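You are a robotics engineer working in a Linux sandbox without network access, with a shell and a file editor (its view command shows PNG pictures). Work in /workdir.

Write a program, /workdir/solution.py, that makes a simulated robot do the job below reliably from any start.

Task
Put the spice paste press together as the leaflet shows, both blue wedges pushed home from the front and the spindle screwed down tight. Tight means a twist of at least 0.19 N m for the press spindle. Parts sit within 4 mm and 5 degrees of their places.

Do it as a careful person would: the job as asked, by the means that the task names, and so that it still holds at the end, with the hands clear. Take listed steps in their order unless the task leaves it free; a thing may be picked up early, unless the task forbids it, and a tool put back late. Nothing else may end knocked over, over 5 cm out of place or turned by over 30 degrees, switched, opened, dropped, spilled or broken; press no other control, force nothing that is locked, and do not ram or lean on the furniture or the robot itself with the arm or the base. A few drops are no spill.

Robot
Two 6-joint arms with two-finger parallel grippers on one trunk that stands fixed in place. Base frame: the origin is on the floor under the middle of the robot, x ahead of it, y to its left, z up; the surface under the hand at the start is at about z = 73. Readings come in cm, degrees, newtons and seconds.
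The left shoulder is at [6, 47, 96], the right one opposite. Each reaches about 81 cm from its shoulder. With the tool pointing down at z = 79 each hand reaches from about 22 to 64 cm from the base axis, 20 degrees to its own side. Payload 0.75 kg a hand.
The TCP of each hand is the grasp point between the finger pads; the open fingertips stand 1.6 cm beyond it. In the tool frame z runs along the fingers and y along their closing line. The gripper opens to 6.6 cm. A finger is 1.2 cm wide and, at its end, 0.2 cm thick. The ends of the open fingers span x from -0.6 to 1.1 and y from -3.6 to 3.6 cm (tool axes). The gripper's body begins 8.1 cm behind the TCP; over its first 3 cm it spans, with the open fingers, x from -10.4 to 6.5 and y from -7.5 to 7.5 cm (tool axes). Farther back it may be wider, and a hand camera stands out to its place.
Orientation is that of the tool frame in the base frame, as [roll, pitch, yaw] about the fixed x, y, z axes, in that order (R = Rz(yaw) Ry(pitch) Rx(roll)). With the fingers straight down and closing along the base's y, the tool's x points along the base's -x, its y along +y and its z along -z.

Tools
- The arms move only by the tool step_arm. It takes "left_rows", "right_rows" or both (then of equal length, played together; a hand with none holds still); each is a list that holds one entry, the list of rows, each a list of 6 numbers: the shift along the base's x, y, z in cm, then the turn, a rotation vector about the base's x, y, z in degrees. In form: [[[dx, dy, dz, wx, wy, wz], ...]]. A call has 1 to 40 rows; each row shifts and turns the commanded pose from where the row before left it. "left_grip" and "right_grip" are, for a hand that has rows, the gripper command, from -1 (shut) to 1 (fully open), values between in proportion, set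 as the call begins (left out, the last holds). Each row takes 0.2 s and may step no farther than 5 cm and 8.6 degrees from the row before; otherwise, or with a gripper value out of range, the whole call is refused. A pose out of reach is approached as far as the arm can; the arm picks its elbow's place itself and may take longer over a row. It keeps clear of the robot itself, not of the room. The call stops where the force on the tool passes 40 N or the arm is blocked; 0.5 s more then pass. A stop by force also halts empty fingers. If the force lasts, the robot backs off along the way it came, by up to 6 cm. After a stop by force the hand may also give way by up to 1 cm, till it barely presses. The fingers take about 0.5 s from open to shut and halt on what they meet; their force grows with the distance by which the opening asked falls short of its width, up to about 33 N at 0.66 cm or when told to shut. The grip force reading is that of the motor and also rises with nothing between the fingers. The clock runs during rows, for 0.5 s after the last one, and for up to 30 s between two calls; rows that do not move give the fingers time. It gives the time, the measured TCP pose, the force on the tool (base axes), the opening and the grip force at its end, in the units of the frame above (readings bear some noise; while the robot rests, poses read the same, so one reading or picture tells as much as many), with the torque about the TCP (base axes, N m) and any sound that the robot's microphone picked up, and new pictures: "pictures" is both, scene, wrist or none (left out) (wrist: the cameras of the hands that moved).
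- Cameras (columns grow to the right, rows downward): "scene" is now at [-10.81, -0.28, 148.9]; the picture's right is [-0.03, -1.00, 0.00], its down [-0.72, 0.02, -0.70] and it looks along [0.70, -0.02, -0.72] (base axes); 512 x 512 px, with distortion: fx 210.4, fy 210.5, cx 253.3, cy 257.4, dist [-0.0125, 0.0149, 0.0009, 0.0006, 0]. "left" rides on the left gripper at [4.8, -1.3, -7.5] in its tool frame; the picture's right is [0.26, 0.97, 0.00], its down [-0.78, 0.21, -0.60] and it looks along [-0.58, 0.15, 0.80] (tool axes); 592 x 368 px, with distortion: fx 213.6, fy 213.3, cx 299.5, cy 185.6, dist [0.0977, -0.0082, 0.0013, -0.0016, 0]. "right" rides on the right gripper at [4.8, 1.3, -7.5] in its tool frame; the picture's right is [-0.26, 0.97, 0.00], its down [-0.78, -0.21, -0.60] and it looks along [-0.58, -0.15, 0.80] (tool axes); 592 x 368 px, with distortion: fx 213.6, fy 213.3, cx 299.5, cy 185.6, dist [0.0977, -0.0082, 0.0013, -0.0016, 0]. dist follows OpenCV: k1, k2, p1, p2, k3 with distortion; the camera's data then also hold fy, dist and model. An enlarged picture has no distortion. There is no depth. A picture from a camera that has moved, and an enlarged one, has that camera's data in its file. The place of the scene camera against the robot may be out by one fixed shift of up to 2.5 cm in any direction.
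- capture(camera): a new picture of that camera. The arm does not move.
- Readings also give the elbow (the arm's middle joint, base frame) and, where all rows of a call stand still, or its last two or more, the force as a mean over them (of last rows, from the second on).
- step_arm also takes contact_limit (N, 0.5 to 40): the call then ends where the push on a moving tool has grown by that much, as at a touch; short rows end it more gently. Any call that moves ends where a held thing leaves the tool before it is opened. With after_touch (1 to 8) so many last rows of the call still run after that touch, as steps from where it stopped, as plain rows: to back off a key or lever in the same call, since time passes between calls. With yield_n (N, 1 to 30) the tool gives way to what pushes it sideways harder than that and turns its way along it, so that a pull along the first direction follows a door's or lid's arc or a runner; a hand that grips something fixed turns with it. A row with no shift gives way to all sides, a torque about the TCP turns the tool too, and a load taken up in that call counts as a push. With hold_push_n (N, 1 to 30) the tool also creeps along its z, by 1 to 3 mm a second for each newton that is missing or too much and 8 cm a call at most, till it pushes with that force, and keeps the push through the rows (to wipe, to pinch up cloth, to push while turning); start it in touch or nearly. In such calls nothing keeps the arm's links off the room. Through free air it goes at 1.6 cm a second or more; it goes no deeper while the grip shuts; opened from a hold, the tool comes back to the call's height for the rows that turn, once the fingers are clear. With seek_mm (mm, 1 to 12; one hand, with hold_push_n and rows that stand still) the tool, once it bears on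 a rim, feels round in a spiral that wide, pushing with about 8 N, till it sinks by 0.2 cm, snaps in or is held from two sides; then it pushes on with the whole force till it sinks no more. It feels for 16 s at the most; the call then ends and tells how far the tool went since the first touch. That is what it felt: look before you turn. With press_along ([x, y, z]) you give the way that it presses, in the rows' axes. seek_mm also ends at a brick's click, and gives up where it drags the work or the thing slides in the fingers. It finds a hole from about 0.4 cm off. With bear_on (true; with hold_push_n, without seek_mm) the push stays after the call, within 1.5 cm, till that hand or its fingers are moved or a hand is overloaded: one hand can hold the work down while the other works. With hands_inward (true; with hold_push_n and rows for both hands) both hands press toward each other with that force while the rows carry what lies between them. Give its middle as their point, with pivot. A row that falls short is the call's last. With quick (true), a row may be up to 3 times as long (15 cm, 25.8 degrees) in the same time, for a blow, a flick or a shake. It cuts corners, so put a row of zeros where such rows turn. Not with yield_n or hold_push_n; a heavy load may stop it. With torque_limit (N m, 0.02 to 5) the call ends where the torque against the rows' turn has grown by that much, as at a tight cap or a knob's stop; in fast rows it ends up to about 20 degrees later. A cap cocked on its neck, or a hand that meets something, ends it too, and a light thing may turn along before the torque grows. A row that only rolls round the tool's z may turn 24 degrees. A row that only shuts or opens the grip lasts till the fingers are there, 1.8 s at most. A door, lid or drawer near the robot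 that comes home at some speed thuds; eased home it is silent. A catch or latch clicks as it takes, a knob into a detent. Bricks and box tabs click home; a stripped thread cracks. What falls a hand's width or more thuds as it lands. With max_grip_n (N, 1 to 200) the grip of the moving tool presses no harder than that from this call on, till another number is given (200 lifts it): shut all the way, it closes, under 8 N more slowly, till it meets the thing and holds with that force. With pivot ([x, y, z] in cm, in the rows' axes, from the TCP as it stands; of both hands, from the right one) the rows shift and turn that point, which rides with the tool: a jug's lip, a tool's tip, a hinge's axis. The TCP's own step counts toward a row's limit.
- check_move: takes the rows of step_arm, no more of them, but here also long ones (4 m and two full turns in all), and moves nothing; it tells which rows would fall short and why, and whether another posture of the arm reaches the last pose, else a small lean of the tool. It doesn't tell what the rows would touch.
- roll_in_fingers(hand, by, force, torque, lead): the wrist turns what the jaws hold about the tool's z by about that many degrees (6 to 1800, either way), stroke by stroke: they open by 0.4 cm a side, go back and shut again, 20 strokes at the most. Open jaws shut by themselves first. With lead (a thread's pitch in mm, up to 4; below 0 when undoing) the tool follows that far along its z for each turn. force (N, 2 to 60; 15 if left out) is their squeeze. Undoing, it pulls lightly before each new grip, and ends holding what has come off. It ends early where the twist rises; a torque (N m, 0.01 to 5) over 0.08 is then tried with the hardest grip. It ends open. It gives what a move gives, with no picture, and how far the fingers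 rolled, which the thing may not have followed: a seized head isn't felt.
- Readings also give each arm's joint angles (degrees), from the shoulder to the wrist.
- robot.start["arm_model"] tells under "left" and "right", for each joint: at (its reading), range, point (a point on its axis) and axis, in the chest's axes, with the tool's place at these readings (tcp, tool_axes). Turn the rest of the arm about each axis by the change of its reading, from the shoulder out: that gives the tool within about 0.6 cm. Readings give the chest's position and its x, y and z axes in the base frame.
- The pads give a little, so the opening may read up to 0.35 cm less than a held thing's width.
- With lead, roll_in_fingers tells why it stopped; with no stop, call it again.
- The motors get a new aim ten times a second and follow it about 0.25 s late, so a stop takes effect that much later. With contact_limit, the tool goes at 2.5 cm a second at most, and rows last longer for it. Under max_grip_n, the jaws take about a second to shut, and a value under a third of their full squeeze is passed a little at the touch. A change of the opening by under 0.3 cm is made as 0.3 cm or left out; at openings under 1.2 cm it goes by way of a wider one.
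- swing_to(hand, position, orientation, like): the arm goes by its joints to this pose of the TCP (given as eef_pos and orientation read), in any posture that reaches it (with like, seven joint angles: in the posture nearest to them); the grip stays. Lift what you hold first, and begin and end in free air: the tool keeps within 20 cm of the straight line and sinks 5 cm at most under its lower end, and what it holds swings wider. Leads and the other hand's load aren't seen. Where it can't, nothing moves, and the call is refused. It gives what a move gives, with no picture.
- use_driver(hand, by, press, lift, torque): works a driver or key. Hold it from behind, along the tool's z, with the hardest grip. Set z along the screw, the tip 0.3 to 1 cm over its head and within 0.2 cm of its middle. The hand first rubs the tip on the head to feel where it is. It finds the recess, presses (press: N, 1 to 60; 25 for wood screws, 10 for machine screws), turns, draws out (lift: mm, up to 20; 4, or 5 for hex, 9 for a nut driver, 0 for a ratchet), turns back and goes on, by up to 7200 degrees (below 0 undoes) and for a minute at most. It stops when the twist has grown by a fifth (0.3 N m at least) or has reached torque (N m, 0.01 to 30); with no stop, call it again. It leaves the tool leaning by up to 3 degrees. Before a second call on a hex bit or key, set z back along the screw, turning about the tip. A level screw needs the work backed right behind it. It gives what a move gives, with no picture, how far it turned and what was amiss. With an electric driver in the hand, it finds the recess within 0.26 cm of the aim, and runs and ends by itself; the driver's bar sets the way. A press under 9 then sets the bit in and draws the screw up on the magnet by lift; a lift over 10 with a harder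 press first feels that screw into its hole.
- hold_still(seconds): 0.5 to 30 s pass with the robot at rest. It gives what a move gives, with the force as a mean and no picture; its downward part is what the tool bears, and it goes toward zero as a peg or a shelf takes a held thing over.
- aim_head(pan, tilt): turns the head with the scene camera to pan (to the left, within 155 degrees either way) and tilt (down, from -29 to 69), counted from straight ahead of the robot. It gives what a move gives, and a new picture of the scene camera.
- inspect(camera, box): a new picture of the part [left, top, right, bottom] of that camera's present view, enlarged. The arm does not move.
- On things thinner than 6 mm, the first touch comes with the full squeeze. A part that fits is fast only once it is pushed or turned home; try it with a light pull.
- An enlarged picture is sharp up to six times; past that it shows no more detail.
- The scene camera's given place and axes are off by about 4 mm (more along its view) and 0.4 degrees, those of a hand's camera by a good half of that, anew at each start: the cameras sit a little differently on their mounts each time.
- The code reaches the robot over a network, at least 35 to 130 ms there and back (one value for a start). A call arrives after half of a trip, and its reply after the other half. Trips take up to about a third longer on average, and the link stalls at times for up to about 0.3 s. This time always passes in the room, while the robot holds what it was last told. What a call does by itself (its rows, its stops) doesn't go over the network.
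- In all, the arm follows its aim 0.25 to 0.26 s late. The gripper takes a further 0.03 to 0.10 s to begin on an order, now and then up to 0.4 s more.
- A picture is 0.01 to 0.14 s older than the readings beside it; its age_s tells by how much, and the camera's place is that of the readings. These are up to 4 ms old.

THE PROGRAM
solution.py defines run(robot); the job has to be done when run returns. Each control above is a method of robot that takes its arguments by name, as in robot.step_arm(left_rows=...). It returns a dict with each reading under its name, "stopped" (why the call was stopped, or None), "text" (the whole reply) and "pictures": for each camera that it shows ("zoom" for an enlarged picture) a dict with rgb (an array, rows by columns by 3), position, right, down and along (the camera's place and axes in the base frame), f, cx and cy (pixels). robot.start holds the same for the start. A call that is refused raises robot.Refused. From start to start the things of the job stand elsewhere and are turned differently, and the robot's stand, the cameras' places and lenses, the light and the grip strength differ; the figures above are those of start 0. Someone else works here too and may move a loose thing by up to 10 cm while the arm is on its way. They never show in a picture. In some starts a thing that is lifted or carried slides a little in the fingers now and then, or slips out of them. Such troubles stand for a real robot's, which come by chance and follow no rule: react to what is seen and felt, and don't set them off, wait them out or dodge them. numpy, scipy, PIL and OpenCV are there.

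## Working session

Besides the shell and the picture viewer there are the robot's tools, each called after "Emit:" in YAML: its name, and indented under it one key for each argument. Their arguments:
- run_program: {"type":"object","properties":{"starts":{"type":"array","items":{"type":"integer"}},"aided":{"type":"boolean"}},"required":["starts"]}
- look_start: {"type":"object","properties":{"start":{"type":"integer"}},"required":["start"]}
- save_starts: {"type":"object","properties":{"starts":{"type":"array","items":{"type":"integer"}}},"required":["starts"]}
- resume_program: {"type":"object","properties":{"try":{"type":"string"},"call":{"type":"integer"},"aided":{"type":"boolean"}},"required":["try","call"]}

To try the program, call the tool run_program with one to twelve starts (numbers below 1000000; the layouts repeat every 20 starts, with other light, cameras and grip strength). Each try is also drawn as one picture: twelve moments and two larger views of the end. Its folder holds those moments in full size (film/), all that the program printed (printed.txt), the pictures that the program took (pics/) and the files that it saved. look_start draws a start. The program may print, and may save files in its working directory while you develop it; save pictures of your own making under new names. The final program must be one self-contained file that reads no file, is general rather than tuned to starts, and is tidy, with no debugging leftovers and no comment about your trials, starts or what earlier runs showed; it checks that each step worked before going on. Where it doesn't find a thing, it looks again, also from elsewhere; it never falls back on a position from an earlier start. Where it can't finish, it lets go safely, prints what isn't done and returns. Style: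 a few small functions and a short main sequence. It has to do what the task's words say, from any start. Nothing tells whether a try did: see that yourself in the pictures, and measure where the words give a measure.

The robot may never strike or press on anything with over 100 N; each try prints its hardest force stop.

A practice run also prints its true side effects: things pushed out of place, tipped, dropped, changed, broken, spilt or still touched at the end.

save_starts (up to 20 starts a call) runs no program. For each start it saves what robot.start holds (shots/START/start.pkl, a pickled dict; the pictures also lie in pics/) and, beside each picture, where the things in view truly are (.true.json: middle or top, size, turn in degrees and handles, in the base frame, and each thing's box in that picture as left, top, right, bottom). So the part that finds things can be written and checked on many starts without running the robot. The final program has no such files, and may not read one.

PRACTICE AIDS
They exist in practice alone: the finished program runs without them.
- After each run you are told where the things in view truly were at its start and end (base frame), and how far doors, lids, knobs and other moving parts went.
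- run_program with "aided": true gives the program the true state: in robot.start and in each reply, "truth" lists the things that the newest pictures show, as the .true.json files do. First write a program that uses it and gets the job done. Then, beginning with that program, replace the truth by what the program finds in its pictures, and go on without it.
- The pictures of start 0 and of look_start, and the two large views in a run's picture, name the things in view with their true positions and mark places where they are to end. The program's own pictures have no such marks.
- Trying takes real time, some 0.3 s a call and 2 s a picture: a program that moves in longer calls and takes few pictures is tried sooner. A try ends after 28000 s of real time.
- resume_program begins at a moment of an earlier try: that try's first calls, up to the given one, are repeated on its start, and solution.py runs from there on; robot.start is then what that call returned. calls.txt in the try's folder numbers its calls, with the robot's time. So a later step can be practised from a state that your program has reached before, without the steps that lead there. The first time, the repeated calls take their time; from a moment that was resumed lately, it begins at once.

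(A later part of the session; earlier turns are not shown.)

Emit:
run_program:
  starts: [30,31,32,33,34,35,36,37,38,39]
  aided: true

```text
start 30: the program ran to its end; ended at 696 s after 517 calls; force stops 0; side effects: none; picture: runs/036_start30/film.png
truly, at the start (base frame, cm): paste press base middle [52.0, 7.0, 80.7], turned -90.0 degrees; mould frame middle [64.2, 42.5, 75.5], turned -90.0 degrees; long divider middle [54.5, 42.5, 75.5], turned -90.0 degrees; short divider middle [48.8, 42.5, 75.5], turned -90.0 degrees; red press block middle [48.8, -12.5, 76.1], turned -2.0 degrees; red press block middle [48.3, -27.3, 76.1], turned -2.0 degrees; black press block middle [48.6, -19.9, 76.1], turned -2.0 degrees; black press block middle [48.0, -34.7, 76.1], turned -2.0 degrees; pressure plate middle [65.6, -24.3, 74.9], turned -92.0 degrees; press beam middle [57.1, -23.9, 74.9], turned -92.0 degrees; locking wedge middle [51.9, 30.0, 74.7], turned -90.0 degrees; locking wedge middle [51.9, 24.8, 74.7], turned -90.0 degrees; press spindle middle [64.5, 27.0, 77.9], turned -90.0 degrees; parts board middle [57.1, -23.9, 73.4], turned -92.0 degrees; parts board middle [58.0, 36.5, 75.4], turned -90.0 degrees
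truly, at the end (base frame, cm): paste press base middle [31.6, 4.0, 80.7], turned -89.0 degrees; mould frame middle [31.6, 4.0, 78.2], turned -89.0 degrees; long divider middle [31.7, 4.0, 78.2], turned -89.0 degrees; short divider middle [31.7, 4.0, 78.2], turned -179.0 degrees; red press block middle [33.9, 7.4, 78.8], turned 91.0 degrees; red press block middle [29.3, 7.4, 78.8], turned -89.0 degrees; black press block middle [34.0, 0.7, 78.8], turned -89.0 degrees; black press block middle [29.3, 0.4, 78.8], turned -89.0 degrees; pressure plate middle [31.6, 4.0, 82.2], turned -89.0 degrees; press beam middle [57.1, -23.9, 74.9], turned -92.0 degrees; locking wedge middle [52.0, 30.0, 74.7], turned -90.0 degrees; locking wedge middle [52.0, 24.8, 74.7], turned -90.0 degrees; press spindle middle [64.6, 27.0, 77.9], turned -90.0 degrees; parts board middle [57.1, -23.9, 73.4], turned -92.0 degrees
truly, parts that move: second towel arm turns from 0 (shut) to 122 (open) degrees: 77 at the start, 77 to 77 on the way, 77 at the end
mould:1 long :1 short:1 red b:1 red b:1 Looking again: stopped in row 7 (right hand): the held thing left the tool
== lost: call 297 t=656s
gone: black block
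black:1 black:1 Looking again: stopped in row 8 (right hand): the held thing left the tool
== lost: call 436 t=939s
gone: pressure plate
press:1 EXC Failed('the right hand found no clear way')

start 31: the program ran to its end; ended at 1213 s after 840 calls; force stops 0; side effects: none; picture: runs/036_start31/film.png
truly, at the start (base frame, cm): paste press base middle [57.0, 2.0, 80.7], turned -90.0 degrees; mould frame middle [69.2, 37.5, 75.5], turned -90.0 degrees; long divider middle [59.5, 37.5, 75.5], turned -90.0 degrees; short divider middle [53.8, 37.5, 75.5], turned -90.0 degrees; red press block middle [55.2, -17.7, 76.1], turned -7.0 degrees; red press block middle [53.4, -32.4, 76.1], turned -7.0 degrees; black press block middle [54.3, -25.1, 76.1], turned -7.0 degrees; black press block middle [52.5, -39.7, 76.1], turned -7.0 degrees; pressure plate middle [70.9, -30.7, 74.9], turned -97.0 degrees; press beam middle [62.5, -29.7, 74.9], turned -97.0 degrees; locking wedge middle [56.9, 25.0, 74.7], turned -90.0 degrees; locking wedge middle [56.9, 19.8, 74.7], turned -90.0 degrees; press spindle middle [69.5, 22.0, 77.9], turned -90.0 degrees; parts board middle [62.5, -29.7, 73.4], turned -97.0 degrees
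truly, at the end (base frame, cm): paste press base middle [56.5, 2.2, 80.7], turned -89.0 degrees; mould frame middle [56.5, 2.1, 78.2], turned -89.0 degrees; long divider middle [56.5, 2.1, 78.2], turned 91.0 degrees; short divider middle [56.5, 2.2, 78.2], turned 1.0 degrees; red press block middle [54.0, 5.5, 78.8], turned -89.0 degrees; black press block middle [54.3, -1.2, 78.8], turned -89.0 degrees; pressure plate middle [56.5, 2.3, 82.2], turned 91.0 degrees; press beam middle [56.5, 2.3, 85.3], turned -89.0 degrees; locking wedge middle [56.8, -7.7, 87.1], turned -89.0 degrees; locking wedge middle [56.3, 12.2, 87.1], turned -89.0 degrees; press spindle middle [56.5, 2.3, 86.6], turned -149.0 degrees
truly, parts that move: second towel arm turns from 0 (shut) to 122 (open) degrees: 77 at the start, 77 to 77 on the way, 77 at the end; lowest towel arm turns from 0 (shut) to 122 (open) degrees: 42 at the start, 42 to 42 on the way, 42 at the end
mould:1 long :1 short:1 red b:1 red b:1 black:1 black:1 press:2 beam:1 wedge:1 pinch 3.54 wedge:1 pinch 3.54 spind:1 tight True -0.72 -0.70 pinch 3.51 pinch 3.54

start 32: the program ran to its end; ended at 311 s after 232 calls; force stops 0; side effects: none; picture: runs/036_start32/film.png
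truly, at the start (base frame, cm): paste press base middle [52.0, 2.0, 80.7], turned -90.0 degrees; mould frame middle [64.2, 37.5, 75.5], turned -90.0 degrees; long divider middle [54.5, 37.5, 75.5], turned -90.0 degrees; short divider middle [48.8, 37.5, 75.5], turned -90.0 degrees; red press block middle [49.3, -16.4, 76.1], turned 0.0 degrees; red press block middle [49.3, -31.2, 76.1], turned 0.0 degrees; black press block middle [49.3, -23.8, 76.1], turned 0.0 degrees; black press block middle [49.3, -38.6, 76.1], turned 0.0 degrees; pressure plate middle [66.5, -27.5, 74.9], turned -90.0 degrees; press beam middle [58.0, -27.5, 74.9], turned -90.0 degrees; locking wedge middle [51.9, 25.0, 74.7], turned -90.0 degrees; locking wedge middle [51.9, 19.8, 74.7], turned -90.0 degrees; press spindle middle [64.5, 22.0, 77.9], turned -90.0 degrees; parts board middle [58.0, 31.5, 75.4], turned -90.0 degrees
truly, at the end (base frame, cm): paste press base middle [33.2, 2.9, 80.7], turned -90.0 degrees; mould frame middle [33.3, 3.0, 78.2], turned -90.0 degrees; long divider middle [33.2, 2.9, 78.2], turned -90.0 degrees; short divider middle [33.2, 2.9, 78.2], turned 180.0 degrees; red press block middle [35.7, 6.5, 78.8], turned 90.0 degrees; red press block middle [49.3, -31.2, 76.1], turned 0.0 degrees; black press block middle [49.3, -23.8, 76.1], turned 0.0 degrees; pressure plate middle [66.5, -27.5, 74.9], turned -90.0 degrees; press beam middle [58.0, -27.5, 74.9], turned -90.0 degrees; locking wedge middle [51.8, 25.0, 74.7], turned -90.0 degrees; locking wedge middle [51.8, 19.8, 74.7], turned -90.0 degrees; press spindle middle [64.4, 22.0, 77.9], turned -90.0 degrees; parts board middle [57.9, 31.5, 75.4], turned -90.0 degrees; parts board middle [58.0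, -27.5, 73.4], turned -90.0 degrees
truly, parts that move: second towel arm turns from 0 (shut) to 122 (open) degrees: 77 at the start, 77 to 77 on the way, 77 at the end; lowest towel arm turns from 0 (shut) to 122 (open) degrees: 42 at the start, 42 to 42 on the way, 42 at the end
mould:1 long :1 short:1 red b:1 EXC Failed('the right hand found no clear way')

start 33: the program ran to its end; ended at 1445 s after 959 calls; force stops 7, the hardest at 45 N; side effects: none; picture: runs/036_start33/film.png
truly, at the start (base frame, cm): paste press base middle [52.0, -3.0, 80.7], turned -90.0 degrees; mould frame middle [64.2, 32.5, 75.5], turned -90.0 degrees; long divider middle [54.5, 32.5, 75.5], turned -90.0 degrees; short divider middle [48.8, 32.5, 75.5], turned -90.0 degrees; red press block middle [49.4, -24.4, 76.1], turned -2.0 degrees; red press block middle [49.0, -39.2, 76.1], turned -2.0 degrees; black press block middle [49.2, -31.8, 76.1], turned -2.0 degrees; black press block middle [48.8, -46.6, 76.1], turned -2.0 degrees; pressure plate middle [66.3, -35.9, 74.9], turned -92.0 degrees; press beam middle [57.8, -35.7, 74.9], turned -92.0 degrees; locking wedge middle [51.9, 20.0, 74.7], turned -90.0 degrees; locking wedge middle [51.9, 14.8, 74.7], turned -90.0 degrees; press spindle middle [64.5, 17.0, 77.9], turned -90.0 degrees
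truly, at the end (base frame, cm): paste press base middle [50.8, -3.0, 80.7], turned -91.0 degrees; mould frame middle [50.7, -3.0, 78.2], turned -91.0 degrees; short divider middle [50.7, -3.0, 78.2], turned -1.0 degrees; red press block middle [48.4, 0.5, 78.8], turned -91.0 degrees; black press block middle [48.4, -6.3, 78.8], turned 89.0 degrees; pressure plate middle [50.7, -3.1, 82.2], turned 89.0 degrees; press beam middle [50.7, -2.9, 85.3], turned 89.0 degrees; locking wedge middle [50.6, -13.0, 87.1], turned -91.0 degrees; locking wedge middle [50.9, 7.0, 87.1], turned -91.0 degrees; press spindle middle [50.7, -2.9, 86.6], turned -151.0 degrees
truly, parts that move: second towel arm turns from 0 (shut) to 122 (open) degrees: 77 at the start, 77 to 77 on the way, 77 at the end; lowest towel arm turns from 0 (shut) to 122 (open) degrees: 42 at the start, 42 to 42 on the way, 42 at the end
mould:2 long :1 short:1 red b:1 red b:1 black:1 black:1 press:1 beam:1 wedge:1 pinch 3.53 wedge:1 pinch 3.53 spind:1 tight True -0.69 -0.69 pinch 3.53 pinch 3.53

start 34: the program ran to its end; ended at 1367 s after 933 calls; force stops 6, the hardest at 47 N; side effects: none; picture: runs/036_start34/film.png
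truly, at the start (base frame, cm): paste press base middle [57.0, 2.0, 80.7], turned -90.0 degrees; mould frame middle [69.2, 37.5, 75.5], turned -90.0 degrees; long divider middle [59.5, 37.5, 75.5], turned -90.0 degrees; short divider middle [53.8, 37.5, 75.5], turned -90.0 degrees; red press block middle [54.4, -20.3, 76.1], turned -1.0 degrees; red press block middle [54.1, -35.0, 76.1], turned -1.0 degrees; black press block middle [54.3, -27.7, 76.1], turned -1.0 degrees; black press block middle [54.0, -42.4, 76.1], turned -1.0 degrees; pressure plate middle [71.4, -31.7, 74.9], turned -91.0 degrees; press beam middle [62.9, -31.5, 74.9], turned -91.0 degrees; locking wedge middle [56.9, 25.0, 74.7], turned -90.0 degrees; locking wedge middle [56.9, 19.8, 74.7], turned -90.0 degrees; press spindle middle [69.5, 22.0, 77.9], turned -90.0 degrees; parts board middle [63.0, 31.5, 75.4], turned -90.0 degrees
truly, at the end (base frame, cm): paste press base middle [54.4, 5.5, 80.7], turned -90.0 degrees; mould frame middle [54.4, 5.5, 78.2], turned -90.0 degrees; long divider middle [54.4, 5.6, 78.2], turned -90.0 degrees; short divider middle [54.4, 5.5, 78.2], turned 0.0 degrees; red press block middle [52.1, 9.0, 78.8], turned -90.0 degrees; black press block middle [52.1, 2.2, 78.8], turned 90.0 degrees; black press block middle [56.7, 2.2, 78.8], turned -90.0 degrees; pressure plate middle [54.4, 5.6, 82.2], turned 90.0 degrees; press beam middle [54.4, 5.6, 85.3], turned -90.0 degrees; locking wedge middle [54.4, -4.4, 87.1], turned -90.0 degrees; locking wedge middle [54.4, 15.4, 87.1], turned -89.0 degrees; press spindle middle [54.4, 5.6, 86.6], turned -151.0 degrees; parts board middle [63.5, 32.5, 75.4], turned -91.0 degrees; parts board middle [62.9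, -31.5, 73.4], turned -91.0 degrees; paste press leaflet middle [87.5, 30.0, 86.3], turned -90.0 degrees; glass cloth middle [91.5, -19.2, 88.1], its own corners [[101.3, -25.5, 77.9], [83.7, -11.7, 77.7], [82.6, -12.9, 77.9], [99.5, -27.1, 78.0]], 13% lying open
truly, parts that move: second towel arm turns from 0 (shut) to 122 (open) degrees: 77 at the start, 77 to 77 on the way, 77 at the end
mould:1 long :1 short:1 red b:2 red b:2 black:1 black:1 press:1 beam:1 wedge:1 pinch 3.52 wedge:1 pinch 3.52 spind:1 tight True -0.72 -0.72 pinch 3.52 pinch 3.52 EXC Failed('no way was found to hold the base')

start 35: the program ran to its end; ended at 313 s after 237 calls; force stops 0; side effects: none; picture: runs/036_start35/film.png
truly, at the start (base frame, cm): paste press base middle [52.0, 2.0, 80.7], turned -90.0 degrees; mould frame middle [64.2, 37.5, 75.5], turned -90.0 degrees; long divider middle [54.5, 37.5, 75.5], turned -90.0 degrees; short divider middle [48.8, 37.5, 75.5], turned -90.0 degrees; red press block middle [49.3, -16.4, 76.1], turned 0.0 degrees; red press block middle [49.3, -31.2, 76.1], turned 0.0 degrees; black press block middle [49.3, -23.8, 76.1], turned 0.0 degrees; black press block middle [49.3, -38.6, 76.1], turned 0.0 degrees; pressure plate middle [66.5, -27.5, 74.9], turned -90.0 degrees; press beam middle [58.0, -27.5, 74.9], turned -90.0 degrees; locking wedge middle [51.9, 25.0, 74.7], turned -90.0 degrees; locking wedge middle [51.9, 19.8, 74.7], turned -90.0 degrees; press spindle middle [64.5, 22.0, 77.9], turned -90.0 degrees; parts board middle [58.0, -27.5, 73.4], turned -90.0 degrees; parts board middle [58.0, 31.5, 75.4], turned -90.0 degrees
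truly, at the end (base frame, cm): paste press base middle [34.9, 2.2, 80.7], turned -90.0 degrees; mould frame middle [35.0, 2.1, 78.2], turned -90.0 degrees; long divider middle [34.9, 2.1, 78.2], turned -90.0 degrees; short divider middle [35.0, 2.1, 78.2], turned 180.0 degrees; red press block middle [37.3, 5.7, 78.8], turned 90.0 degrees; red press block middle [49.3, -31.2, 76.1], turned 0.0 degrees; black press block middle [49.3, -23.8, 76.1], turned 0.0 degrees; pressure plate middle [66.5, -27.5, 74.9], turned -90.0 degrees; press beam middle [58.0, -27.5, 74.9], turned -90.0 degrees; locking wedge middle [51.9, 25.0, 74.7], turned -90.0 degrees; locking wedge middle [51.9, 19.8, 74.7], turned -90.0 degrees; press spindle middle [64.5, 22.0, 77.9], turned -90.0 degrees; parts board middle [57.9, 31.5, 75.4], turned -90.0 degrees; parts board middle [58.0, -27.5, 73.4], turned -90.0 degrees
truly, parts that move: second towel arm turns from 0 (shut) to 122 (open) degrees: 77 at the start, 77 to 77 on the way, 77 at the end; lowest towel arm turns from 0 (shut) to 122 (open) degrees: 42 at the start, 42 to 42 on the way, 42 at the end
mould:1 long :1 short:1 red b:1 EXC Failed('the right hand found no clear way')

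start 36: the program ran to its end; ended at 1278 s after 905 calls; force stops 0; side effects: none; picture: runs/036_start36/film.png
truly, at the start (base frame, cm): paste press base middle [52.0, 2.0, 80.7], turned -90.0 degrees; mould frame middle [64.2, 37.5, 75.5], turned -90.0 degrees; long divider middle [54.5, 37.5, 75.5], turned -90.0 degrees; short divider middle [48.8, 37.5, 75.5], turned -90.0 degrees; red press block middle [49.3, -16.4, 76.1], turned 0.0 degrees; red press block middle [49.3, -31.2, 76.1], turned 0.0 degrees; black press block middle [49.3, -23.8, 76.1], turned 0.0 degrees; black press block middle [49.3, -38.6, 76.1], turned 0.0 degrees; pressure plate middle [66.5, -27.5, 74.9], turned -90.0 degrees; press beam middle [58.0, -27.5, 74.9], turned -90.0 degrees; locking wedge middle [51.9, 25.0, 74.7], turned -90.0 degrees; locking wedge middle [51.9, 19.8, 74.7], turned -90.0 degrees; press spindle middle [64.5, 22.0, 77.9], turned -90.0 degrees; parts board middle [58.0, -27.5, 73.4], turned -90.0 degrees; parts board middle [58.0, 31.5, 75.4], turned -90.0 degrees
truly, at the end (base frame, cm): paste press base middle [51.2, 2.3, 80.7], turned -91.0 degrees; mould frame middle [51.1, 2.4, 78.2], turned -91.0 degrees; long divider middle [51.1, 2.4, 78.2], turned -91.0 degrees; short divider middle [51.1, 2.4, 78.2], turned 179.0 degrees; red press block middle [48.9, 5.9, 78.8], turned 89.0 degrees; black press block middle [48.8, -0.9, 78.8], turned -91.0 degrees; pressure plate middle [51.1, 2.2, 82.2], turned 89.0 degrees; press beam middle [51.2, 2.2, 85.3], turned -91.0 degrees; locking wedge middle [51.0, -7.8, 87.1], turned -91.0 degrees; locking wedge middle [51.4, 12.2, 87.1], turned -91.0 degrees; press spindle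 middle [51.2, 2.2, 86.6], turned -151.0 degrees
truly, parts that move: second towel arm turns from 0 (shut) to 122 (open) degrees: 77 at the start, 77 to 77 on the way, 77 at the end; lowest towel arm turns from 0 (shut) to 122 (open) degrees: 42 at the start, 42 to 42 on the way, 42 at the end
mould:1 long :1 short:2 Looking again: stopped in row 9 (right hand): the held thing left the tool
== lost: call 224 t=547s
gone: red block
red b:1 red b:1 Looking again: stopped in row 11 (right hand): the held thing left the tool
== lost: call 344 t=767s
gone: black block
black:1 black:1 press:1 beam:1 wedge:1 pinch 3.54 wedge:1 pinch 3.54 spind:1 tight True -0.69 -0.70 pinch 3.54 pinch 3.54

start 37: the program ran to its end; ended at 1294 s after 903 calls; force stops 6, the hardest at 44 N; side effects: none; picture: runs/036_start37/film.png
truly, at the start (base frame, cm): paste press base middle [57.0, 2.0, 80.7], turned -90.0 degrees; mould frame middle [69.2, 37.5, 75.5], turned -90.0 degrees; long divider middle [59.5, 37.5, 75.5], turned -90.0 degrees; short divider middle [53.8, 37.5, 75.5], turned -90.0 degrees; red press block middle [55.0, -19.9, 76.1], turned -8.0 degrees; red press block middle [53.0, -34.5, 76.1], turned -8.0 degrees; black press block middle [54.0, -27.2, 76.1], turned -8.0 degrees; black press block middle [52.0, -41.9, 76.1], turned -8.0 degrees; pressure plate middle [70.5, -33.2, 74.9], turned -98.0 degrees; press beam middle [62.1, -32.0, 74.9], turned -98.0 degrees; locking wedge middle [56.9, 25.0, 74.7], turned -90.0 degrees; locking wedge middle [56.9, 19.8, 74.7], turned -90.0 degrees; press spindle middle [69.5, 22.0, 77.9], turned -90.0 degrees; parts board middle [62.1, -32.0, 73.4], turned -98.0 degrees
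truly, at the end (base frame, cm): paste press base middle [56.4, 3.9, 80.7], turned -91.0 degrees; mould frame middle [56.3, 3.8, 78.2], turned -91.0 degrees; long divider middle [56.3, 3.9, 78.2], turned 89.0 degrees; short divider middle [56.3, 3.9, 78.2], turned 179.0 degrees; red press block middle [54.1, 7.4, 78.8], turned -91.0 degrees; black press block middle [54.0, 0.5, 78.8], turned 90.0 degrees; pressure plate middle [56.3, 3.8, 82.2], turned 89.0 degrees; press beam middle [56.3, 3.9, 85.3], turned -91.0 degrees; locking wedge middle [56.0, -6.0, 87.1], turned -92.0 degrees; locking wedge middle [56.5, 13.9, 87.1], turned -90.0 degrees; press spindle middle [56.3, 3.9, 86.6], turned -151.0 degrees
truly, parts that move: second towel arm turns from 0 (shut) to 122 (open) degrees: 77 at the start, 77 to 77 on the way, 77 at the end; lowest towel arm turns from 0 (shut) to 122 (open) degrees: 42 at the start, 42 to 42 on the way, 42 at the end
mould:3 long :1 short:1 red b:1 red b:1 black:1 black:1 press:1 beam:1 wedge:1 pinch 3.56 wedge:1 pinch 3.52 spind:1 tight True -0.70 -0.70 pinch 3.52 pinch 3.52

start 38: the program ran to its end; ended at 1349 s after 979 calls; force stops 6, the hardest at 48 N; side effects: none; picture: runs/036_start38/film.png
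truly, at the start (base frame, cm): paste press base middle [52.0, 2.0, 80.7], turned -90.0 degrees; mould frame middle [64.2, 37.5, 75.5], turned -90.0 degrees; long divider middle [54.5, 37.5, 75.5], turned -90.0 degrees; short divider middle [48.8, 37.5, 75.5], turned -90.0 degrees; red press block middle [49.3, -16.4, 76.1], turned 0.0 degrees; red press block middle [49.3, -31.2, 76.1], turned 0.0 degrees; black press block middle [49.3, -23.8, 76.1], turned 0.0 degrees; black press block middle [49.3, -38.6, 76.1], turned 0.0 degrees; pressure plate middle [66.5, -27.5, 74.9], turned -90.0 degrees; press beam middle [58.0, -27.5, 74.9], turned -90.0 degrees; locking wedge middle [51.9, 25.0, 74.7], turned -90.0 degrees; locking wedge middle [51.9, 19.8, 74.7], turned -90.0 degrees; press spindle middle [64.5, 22.0, 77.9], turned -90.0 degrees; parts board middle [58.0, 31.5, 75.4], turned -90.0 degrees; parts board middle [58.0, -27.5, 73.4], turned -90.0 degrees
truly, at the end (base frame, cm): paste press base middle [50.4, 2.1, 80.7], turned -90.0 degrees; mould frame middle [50.5, 2.0, 78.2], turned -90.0 degrees; long divider middle [50.4, 2.1, 78.2], turned 90.0 degrees; short divider middle [50.4, 2.1, 78.2], turned 180.0 degrees; red press block middle [48.1, 5.5, 78.8], turned 90.0 degrees; black press block middle [48.1, -1.3, 78.8], turned -90.0 degrees; pressure plate middle [50.4, 2.1, 82.2], turned 90.0 degrees; press beam middle [50.4, 2.1, 85.3], turned -90.0 degrees; locking wedge middle [50.3, -7.9, 87.1], turned -90.0 degrees; locking wedge middle [50.4, 12.0, 87.1], turned -89.0 degrees; press spindle middle [50.4, 2.1, 86.6], turned -90.0 degrees
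truly, parts that move: second towel arm turns from 0 (shut) to 122 (open) degrees: 77 at the start, 77 to 77 on the way, 77 at the end; lowest towel arm turns from 0 (shut) to 122 (open) degrees: 42 at the start, 42 to 42 on the way, 42 at the end
mould:1 long :1 short:1 red b:2 red b:1 black:2 black:3 press:1 beam:1 wedge:1 pinch 3.53 wedge:1 pinch 3.53 spind:1 tight True -0.74 -0.70 pinch 3.53 pinch 3.53

start 39: the program ran to its end; ended at 663 s after 509 calls; force stops 0; side effects: none; picture: runs/036_start39/film.png
truly, at the start (base frame, cm): paste press base middle [52.0, 2.0, 80.7], turned -90.0 degrees; mould frame middle [64.2, 37.5, 75.5], turned -90.0 degrees; long divider middle [54.5, 37.5, 75.5], turned -90.0 degrees; short divider middle [48.8, 37.5, 75.5], turned -90.0 degrees; red press block middle [49.3, -16.4, 76.1], turned 0.0 degrees; red press block middle [49.3, -31.2, 76.1], turned 0.0 degrees; black press block middle [49.3, -23.8, 76.1], turned 0.0 degrees; black press block middle [49.3, -38.6, 76.1], turned 0.0 degrees; pressure plate middle [66.5, -27.5, 74.9], turned -90.0 degrees; press beam middle [58.0, -27.5, 74.9], turned -90.0 degrees; locking wedge middle [51.9, 25.0, 74.7], turned -90.0 degrees; locking wedge middle [51.9, 19.8, 74.7], turned -90.0 degrees; press spindle middle [64.5, 22.0, 77.9], turned -90.0 degrees; parts board middle [58.0, -27.5, 73.4], turned -90.0 degrees; parts board middle [58.0, 31.5, 75.4], turned -90.0 degrees
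truly, at the end (base frame, cm): paste press base middle [35.3, 3.1, 80.7], turned -90.0 degrees; mould frame middle [35.3, 3.0, 78.2], turned -90.0 degrees; long divider middle [35.3, 3.1, 78.2], turned -90.0 degrees; short divider middle [35.3, 3.0, 78.2], turned 0.0 degrees; red press block middle [33.0, 6.5, 78.8], turned 89.0 degrees; red press block middle [37.6, 6.4, 78.8], turned 90.0 degrees; black press block middle [37.5, -0.5, 78.8], turned 90.0 degrees; black press block middle [33.1, -0.3, 78.8], turned -90.0 degrees; pressure plate middle [35.3, 3.1, 82.2], turned 90.0 degrees; press beam middle [58.0, -27.5, 74.9], turned -90.0 degrees; locking wedge middle [51.8, 25.0, 74.7], turned -90.0 degrees; locking wedge middle [51.9, 19.8, 74.7], turned -90.0 degrees; press spindle middle [64.5, 22.0, 77.9], turned -90.0 degrees; parts board middle [57.9, 31.5, 75.4], turned -90.0 degrees; parts board middle [58.0, -27.5, 73.4], turned -90.0 degrees
truly, parts that move: second towel arm turns from 0 (shut) to 122 (open) degrees: 77 at the start, 77 to 77 on the way, 77 at the end; lowest towel arm turns from 0 (shut) to 122 (open) degrees: 42 at the start, 42 to 42 on the way, 42 at the end
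mould:1 long :1 short:1 red b:1 red b:1 black:1 black:1 press:4 EXC Failed('the right hand found no clear way')
```

```bash
cd /workdir
for s in 30 32 35 39; do grep "^grip" runs/036_start$s/log.txt | tail -1 | cut -c1-190; grep -A14 Traceback runs/036_start$s/log.txt | grep -o "in [a-z_]*$" | tr '\n' ' '; echo; done;  for s in 33 34 37 38; do echo "== $s"; grep "!! call\|^slid\|base off\|== squared\|== surveyed\|grip base" runs/036_start$s/log.txt | grep -v "torque grew" | sed 's/array//g; s/  */ /g; s/ x \[.*\] z / z /' | cut -c1-170 | tail -12; done
```

```text
grip beam right at [ 0.   -0.35  2.25] x [0.   0.99 0.13] z [ 0.    0.13 -0.99] q [ 21.  55.  60.  10.  64. 116.] [ 61.  45.  58.   6.  71. 155.] cost 1.73
in run in run in persist in mount in fetch in pick 
grip red block right at [ 0.   -0.35  4.55] x [0.   0.99 0.13] z [ 0.    0.13 -0.99] q [18. 42. 80.  3. 67. 19.] [ 63.  54.  52.   5.  70. 153.] cost 1.69
in run in run in persist in mount in fetch in pick 
grip red block right at [ 0.   -0.35  4.55] x [0.   0.99 0.13] z [ 0.    0.13 -0.99] q [16. 41. 83.  9. 63. 15.] [ 60.  51.  57.   9.  65. 149.] cost 1.66
in run in run in persist in mount in fetch in pick 
grip beam right at [ 0.   -0.35  2.25] x [0.   0.99 0.13] z [ 0.    0.13 -0.99] q [ 16.  55.  60.  12.  66. 108.] [ 56.  48.  53.   8.  75. 150.] cost 1.76
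in run in run in persist in mount in fetch in pick 
== 33
slid [(([-15.34, 0.22, 0.05, -2.14, -0.2 , -10.01]), 2.48, ([ 7.4, -2.6, 0.5])), (([-15.88, 1.32, 0.09, 0.51, -0.33, 3.85]), 2.55, ([6.8, 1.9, 0.5]))]
 base off [-15.69 0.85 -0. -0. -0. -1.98]
grip base left at [0. 9.87 4.92] z [ 0. -0.92 -0.38] q [ -35. 46. 109. -105. 58. 153.] [-27. 61. 71. -84. 58. 124.] cost 3.90
grip base right at [ 0. -9.87 4.92] z [ 0. 0.92 -0.38] q [ 30. 43. 120. 115. 59. -159.] [ 19. 56. 82. 88. 61. -130.] cost 3.57
 !! call 948 step_arm ['stops so far: 5, the hardest at 45 N', 'stopped in row 5 (left hand): the force on the tool passed its limit at 40 N (the readings are from after 
slid [(([-14.68, 0.65, 0.09, -0.42, -0.12, -3.21]), 2.59, ([10.9, -5.5, 0.1])), (([-15.34, 0.98, 0.08, 0.6 , 0.04, 0.13]), 2.59, ([ 9. , 4.8, -0.5]))]
 !! call 949 step_arm ['stops so far: 6, the hardest at 45 N', 'stopped in row 6 (left hand): the force on the tool passed its limit at 40 N (the readings are from after 
slid [(([-13.39, 0.56, 0.13, -1.11, -0.1 , -4.02]), 2.59, ([ 15. , -12.1, 0. ])), (([-14.06, 0.97, 0.05, 0.93, 0.3 , 0.98]), 2.59, ([14.5, 6.2, 0.8]))]
 !! call 950 step_arm ['stops so far: 7, the hardest at 45 N', 'stopped in row 6 (left hand): the force on the tool passed its limit at 40 N (the readings are from after 
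slid [(([-12.43, 0.42, 0.11, -1.16, 0.13, -5.91]), 2.59, ([11.9, -8.6, 0.5])), (([-13.12, 1. , 0.01, 1.08, 0.88, 3.48]), 2.59, ([13.2, 5.6, -0.4]))]
slid [(([-1.03, -0.41, 0.18, 0.14, 0.07, -2.6 ]), 2.59, ([-20.8, 14.5, 15. ])), (([-1.25, 0.48, -0.02, 0.03, 0.6 , 2.43]), 2.59, ([-23.6, -9.4, 13.5]))]
 base off [-1.27 0.02 -0. -0. -0. -0.73]
== 34
 base off [-0.45 0.37 -0. 0. -0. -0.49]
grip base left at [0. 9.87 4.92] z [ 0. -0.92 -0.38] q [-14. 57. 79. -90. 64. 135.] [-12. 63. 66. -85. 67. 126.] cost 4.12
grip base left at [0. 9.87 4.92] z [ 0. -0.92 -0.38] q [-14. 57. 79. -90. 64. 135.] [-13. 62. 69. -86. 66. 128.] cost 4.00
grip base left at [0. 9.87 4.92] z [ 0. -0.92 -0.38] q [-14. 57. 79. -90. 64. 135.] [-13. 61. 72. -87. 66. 130.] cost 3.87
grip base left at [0. 9.87 4.92] z [ 0. -0.92 -0.38] q [-14. 57. 79. -90. 64. 135.] [-13. 60. 74. -88. 65. 131.] cost 3.76
grip base right at [ 0. -9.87 5.62] z [ 0. 0.92 -0.38] q [ 27. 65. 59. 83. 59. -119.] [ 27. 68. 53. 81. 59. -115.] cost 4.79
slid [(([-0.39, 0.06, -0.17, 0.33, 0.04, -1.03]), 2.58, ([-19.2, 7.5, 9.1])), (([-0.5 , 0.08, -0.13, -0.04, 0.19, 1.19]), 2.58, ([-19.1, -14.4, 13.3]))]
 base off [-0.53 0.13 -0. 0. -0. -0.45]
grip base left at [0. 9.87 4.92] z [ 0. -0.92 -0.38] q [-13. 59. 76. -88. 65. 132.] [-13. 63. 67. -85. 66. 126.] cost 4.10
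grip base left at [0. 9.87 4.92] z [ 0. -0.92 -0.38] q [-13. 59. 76. -88. 65. 132.] [-13. 62. 69. -86. 66. 128.] cost 4.01
grip base left at [0. 9.87 4.92] z [ 0. -0.92 -0.38] q [-13. 59. 76. -88. 65. 132.] [-13. 61. 71. -86. 65. 129.] cost 3.93
grip base left at [0. 9.87 4.92] z [ 0. -0.92 -0.38] q [-13. 59. 76. -88. 65. 132.] [-13. 60. 72. -87. 65. 130.] cost 3.85
== 37
grip base left at [0. 9.87 4.92] z [ 0. -0.92 -0.38] q [ -25. 44. 115. -108. 59. 160.] [-17. 64. 63. -85. 62. 124.] cost 4.27
grip base right at [ 0. -9.87 4.92] z [ 0. 0.92 -0.38] q [ 36. 46. 110. 112. 54. -154.] [ 23. 67. 57. 80. 59. -115.] cost 4.44
 !! call 868 step_arm ['stops so far: 5, the hardest at 44 N', 'stopped in row 5 (right hand): the force on the tool passed its limit at 40 N (the readings are from after
slid [(([-18.07, 0.23, 0.09, -0.33, -0.16, -2.35]), 2.6, ([11. , -5. , -0.5])), (([-18.21, 0.28, 0.02, 0.39, -0.17, 0.43]), 2.6, ([12. , 7.1, -0.3]))]
 !! call 869 step_arm ['stops so far: 6, the hardest at 44 N', 'stopped in row 5 (right hand): the force on the tool passed its limit at 40 N (the readings are from after
slid [(([-16.93, 0.16, 0.06, -0.82, -0.23, -3.48]), 2.6, ([16.5, -9.1, 0.3])), (([-16.95, 0.25, 0.02, 0.85, -0. , 1.38]), 2.6, ([15.8, 12.1, -2.3]))]
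slid [(([-1.38, -0.29, -0.02, 0.57, -0.18, -2.18]), 2.48, ([-27.3, 12.4, 14.8])), (([-1.23, 0.09, -0.05, -0.41, 0.12, 1.8 ]), 2.6, ([-24.8, -15.2, 12.2]))]
 base off [-2.48 1.83 -0. 0. -0. 2.66]
grip base left at [0. 9.87 4.92] z [ 0. -0.92 -0.38] q [-16. 57. 79. -91. 59. 133.] [-15. 63. 66. -84. 63. 125.] cost 4.05
grip base right at [ 0. -9.87 5.62] z [ 0. 0.92 -0.38] q [ 26. 65. 59. 80. 59. -116.] [ 25. 68. 54. 79. 57. -113.] cost 4.80
slid [(([-0.53, -0.09, 0.05, 0.14, -0.31, -0.94]), 2.6, ([-23.8, 10.7, 11. ])), (([-0.72, 0.25, -0.04, -0.05, 0.16, 1.14]), 2.6, ([-29.2, -16.3, 10.6]))]
 base off [-0.72 0.06 -0. 0. -0. -1.15]
== 38
grip base right at [ 0. -9.87 4.92] z [ 0. 0.92 -0.38] q [ 38. 46. 108. 122. 55. -159.] [ 33. 44. 113. 119. 58. -162.] cost 3.87
slid [(([-0.84, 0.86, -0.04, 0.11, 0.04, 1.04]), 2.58, ([ 8.8, 17.2, -16.3]))]
 base off [-0.8 1.01 0. -0. 0. -0.34]
grip base left at [0. 9.87 4.92] z [ 0. -0.92 -0.38] q [ -28. 44. 116. -100. 61. 160.] [-21. 58. 78. -83. 61. 132.] cost 3.62
grip base right at [ 0. -9.87 4.92] z [ 0. 0.92 -0.38] q [ 36. 44. 114. 122. 57. -163.] [ 23. 60. 71. 90. 61. -130.] cost 4.04
 !! call 967 step_arm ['stops so far: 5, the hardest at 48 N', 'stopped in row 6 (right hand): the force on the tool passed its limit at 40 N (the readings are from after
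slid [(([-15.16, 0.62, 0.13, -0.47, 0.09, -4.77]), 2.58, ([12.4, -7.8, 0.1])), (([-16.02, 1.23, 0.05, -0.02, -0.64, -1.04]), 2.58, ([13.4, 8.5, -4.2]))]
 !! call 968 step_arm ['stops so far: 6, the hardest at 48 N', 'stopped in row 6 (left hand): the force on the tool passed its limit at 40 N (the readings are from after 
slid [(([-13.97, 0.43, 0.13, -0.78, -0.28, -6.1 ]), 2.5, ([ 18.1, -10.4, -0.8])), (([-14.78, 1.27, 0.03, 0.6 , -0.52, 0.86]), 2.58, ([15. , 9.3, -4. ]))]
slid [(([-1.54, -0.58, 0.21, 0.09, -0.11, -2.65]), 2.37, ([-25.4, 13.7, 17.9])), (([-1.65, 0.6 , -0.01, -0.02, -0.18, 2.44]), 2.58, ([-26.6, -14.3, 13.7]))]
slid [(([-1.41, -0.6 , 0.23, 0.09, 0.03, -2.54]), 2.39, ([-23.5, 14.1, 17.7])), (([-1.51, 0.59, -0.04, -0.03, -0.14, 2.71]), 2.58, ([-28.2, -14.7, 14.9]))]
 base off [-1.57 0.08 -0. 0. -0. -0.27]
```

```bash
cd /workdir; ls; wc -l src/*.py dev/*.py
```

```text
dev
pics
runs
shots
solution.py
src
start0
   214 src/a_geom.py
   166 src/b_models.py
   266 src/c_see.py
   155 src/d_arm.py
   255 src/e_cell.py
   114 src/f_plan.py
   386 src/g_job.py
     7 dev/build.py
    11 dev/calls.py
    86 dev/debug.py
    12 dev/draw.py
     6 dev/ed.py
    40 dev/fit_kf.py
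    34 dev/fit_lag.py
    34 dev/fric.py
   120 dev/hdr.py
     6 dev/lib.py
     4 dev/m.py
    13 dev/mont.py
    27 dev/offline.py
    14 dev/pecks.py
    21 dev/plan.py
    14 dev/plot.py
    52 dev/pmodels.py
    22 dev/replay.py
    16 dev/t1.py
    13 dev/t2.py
     7 dev/t3.py
  2115 total
```

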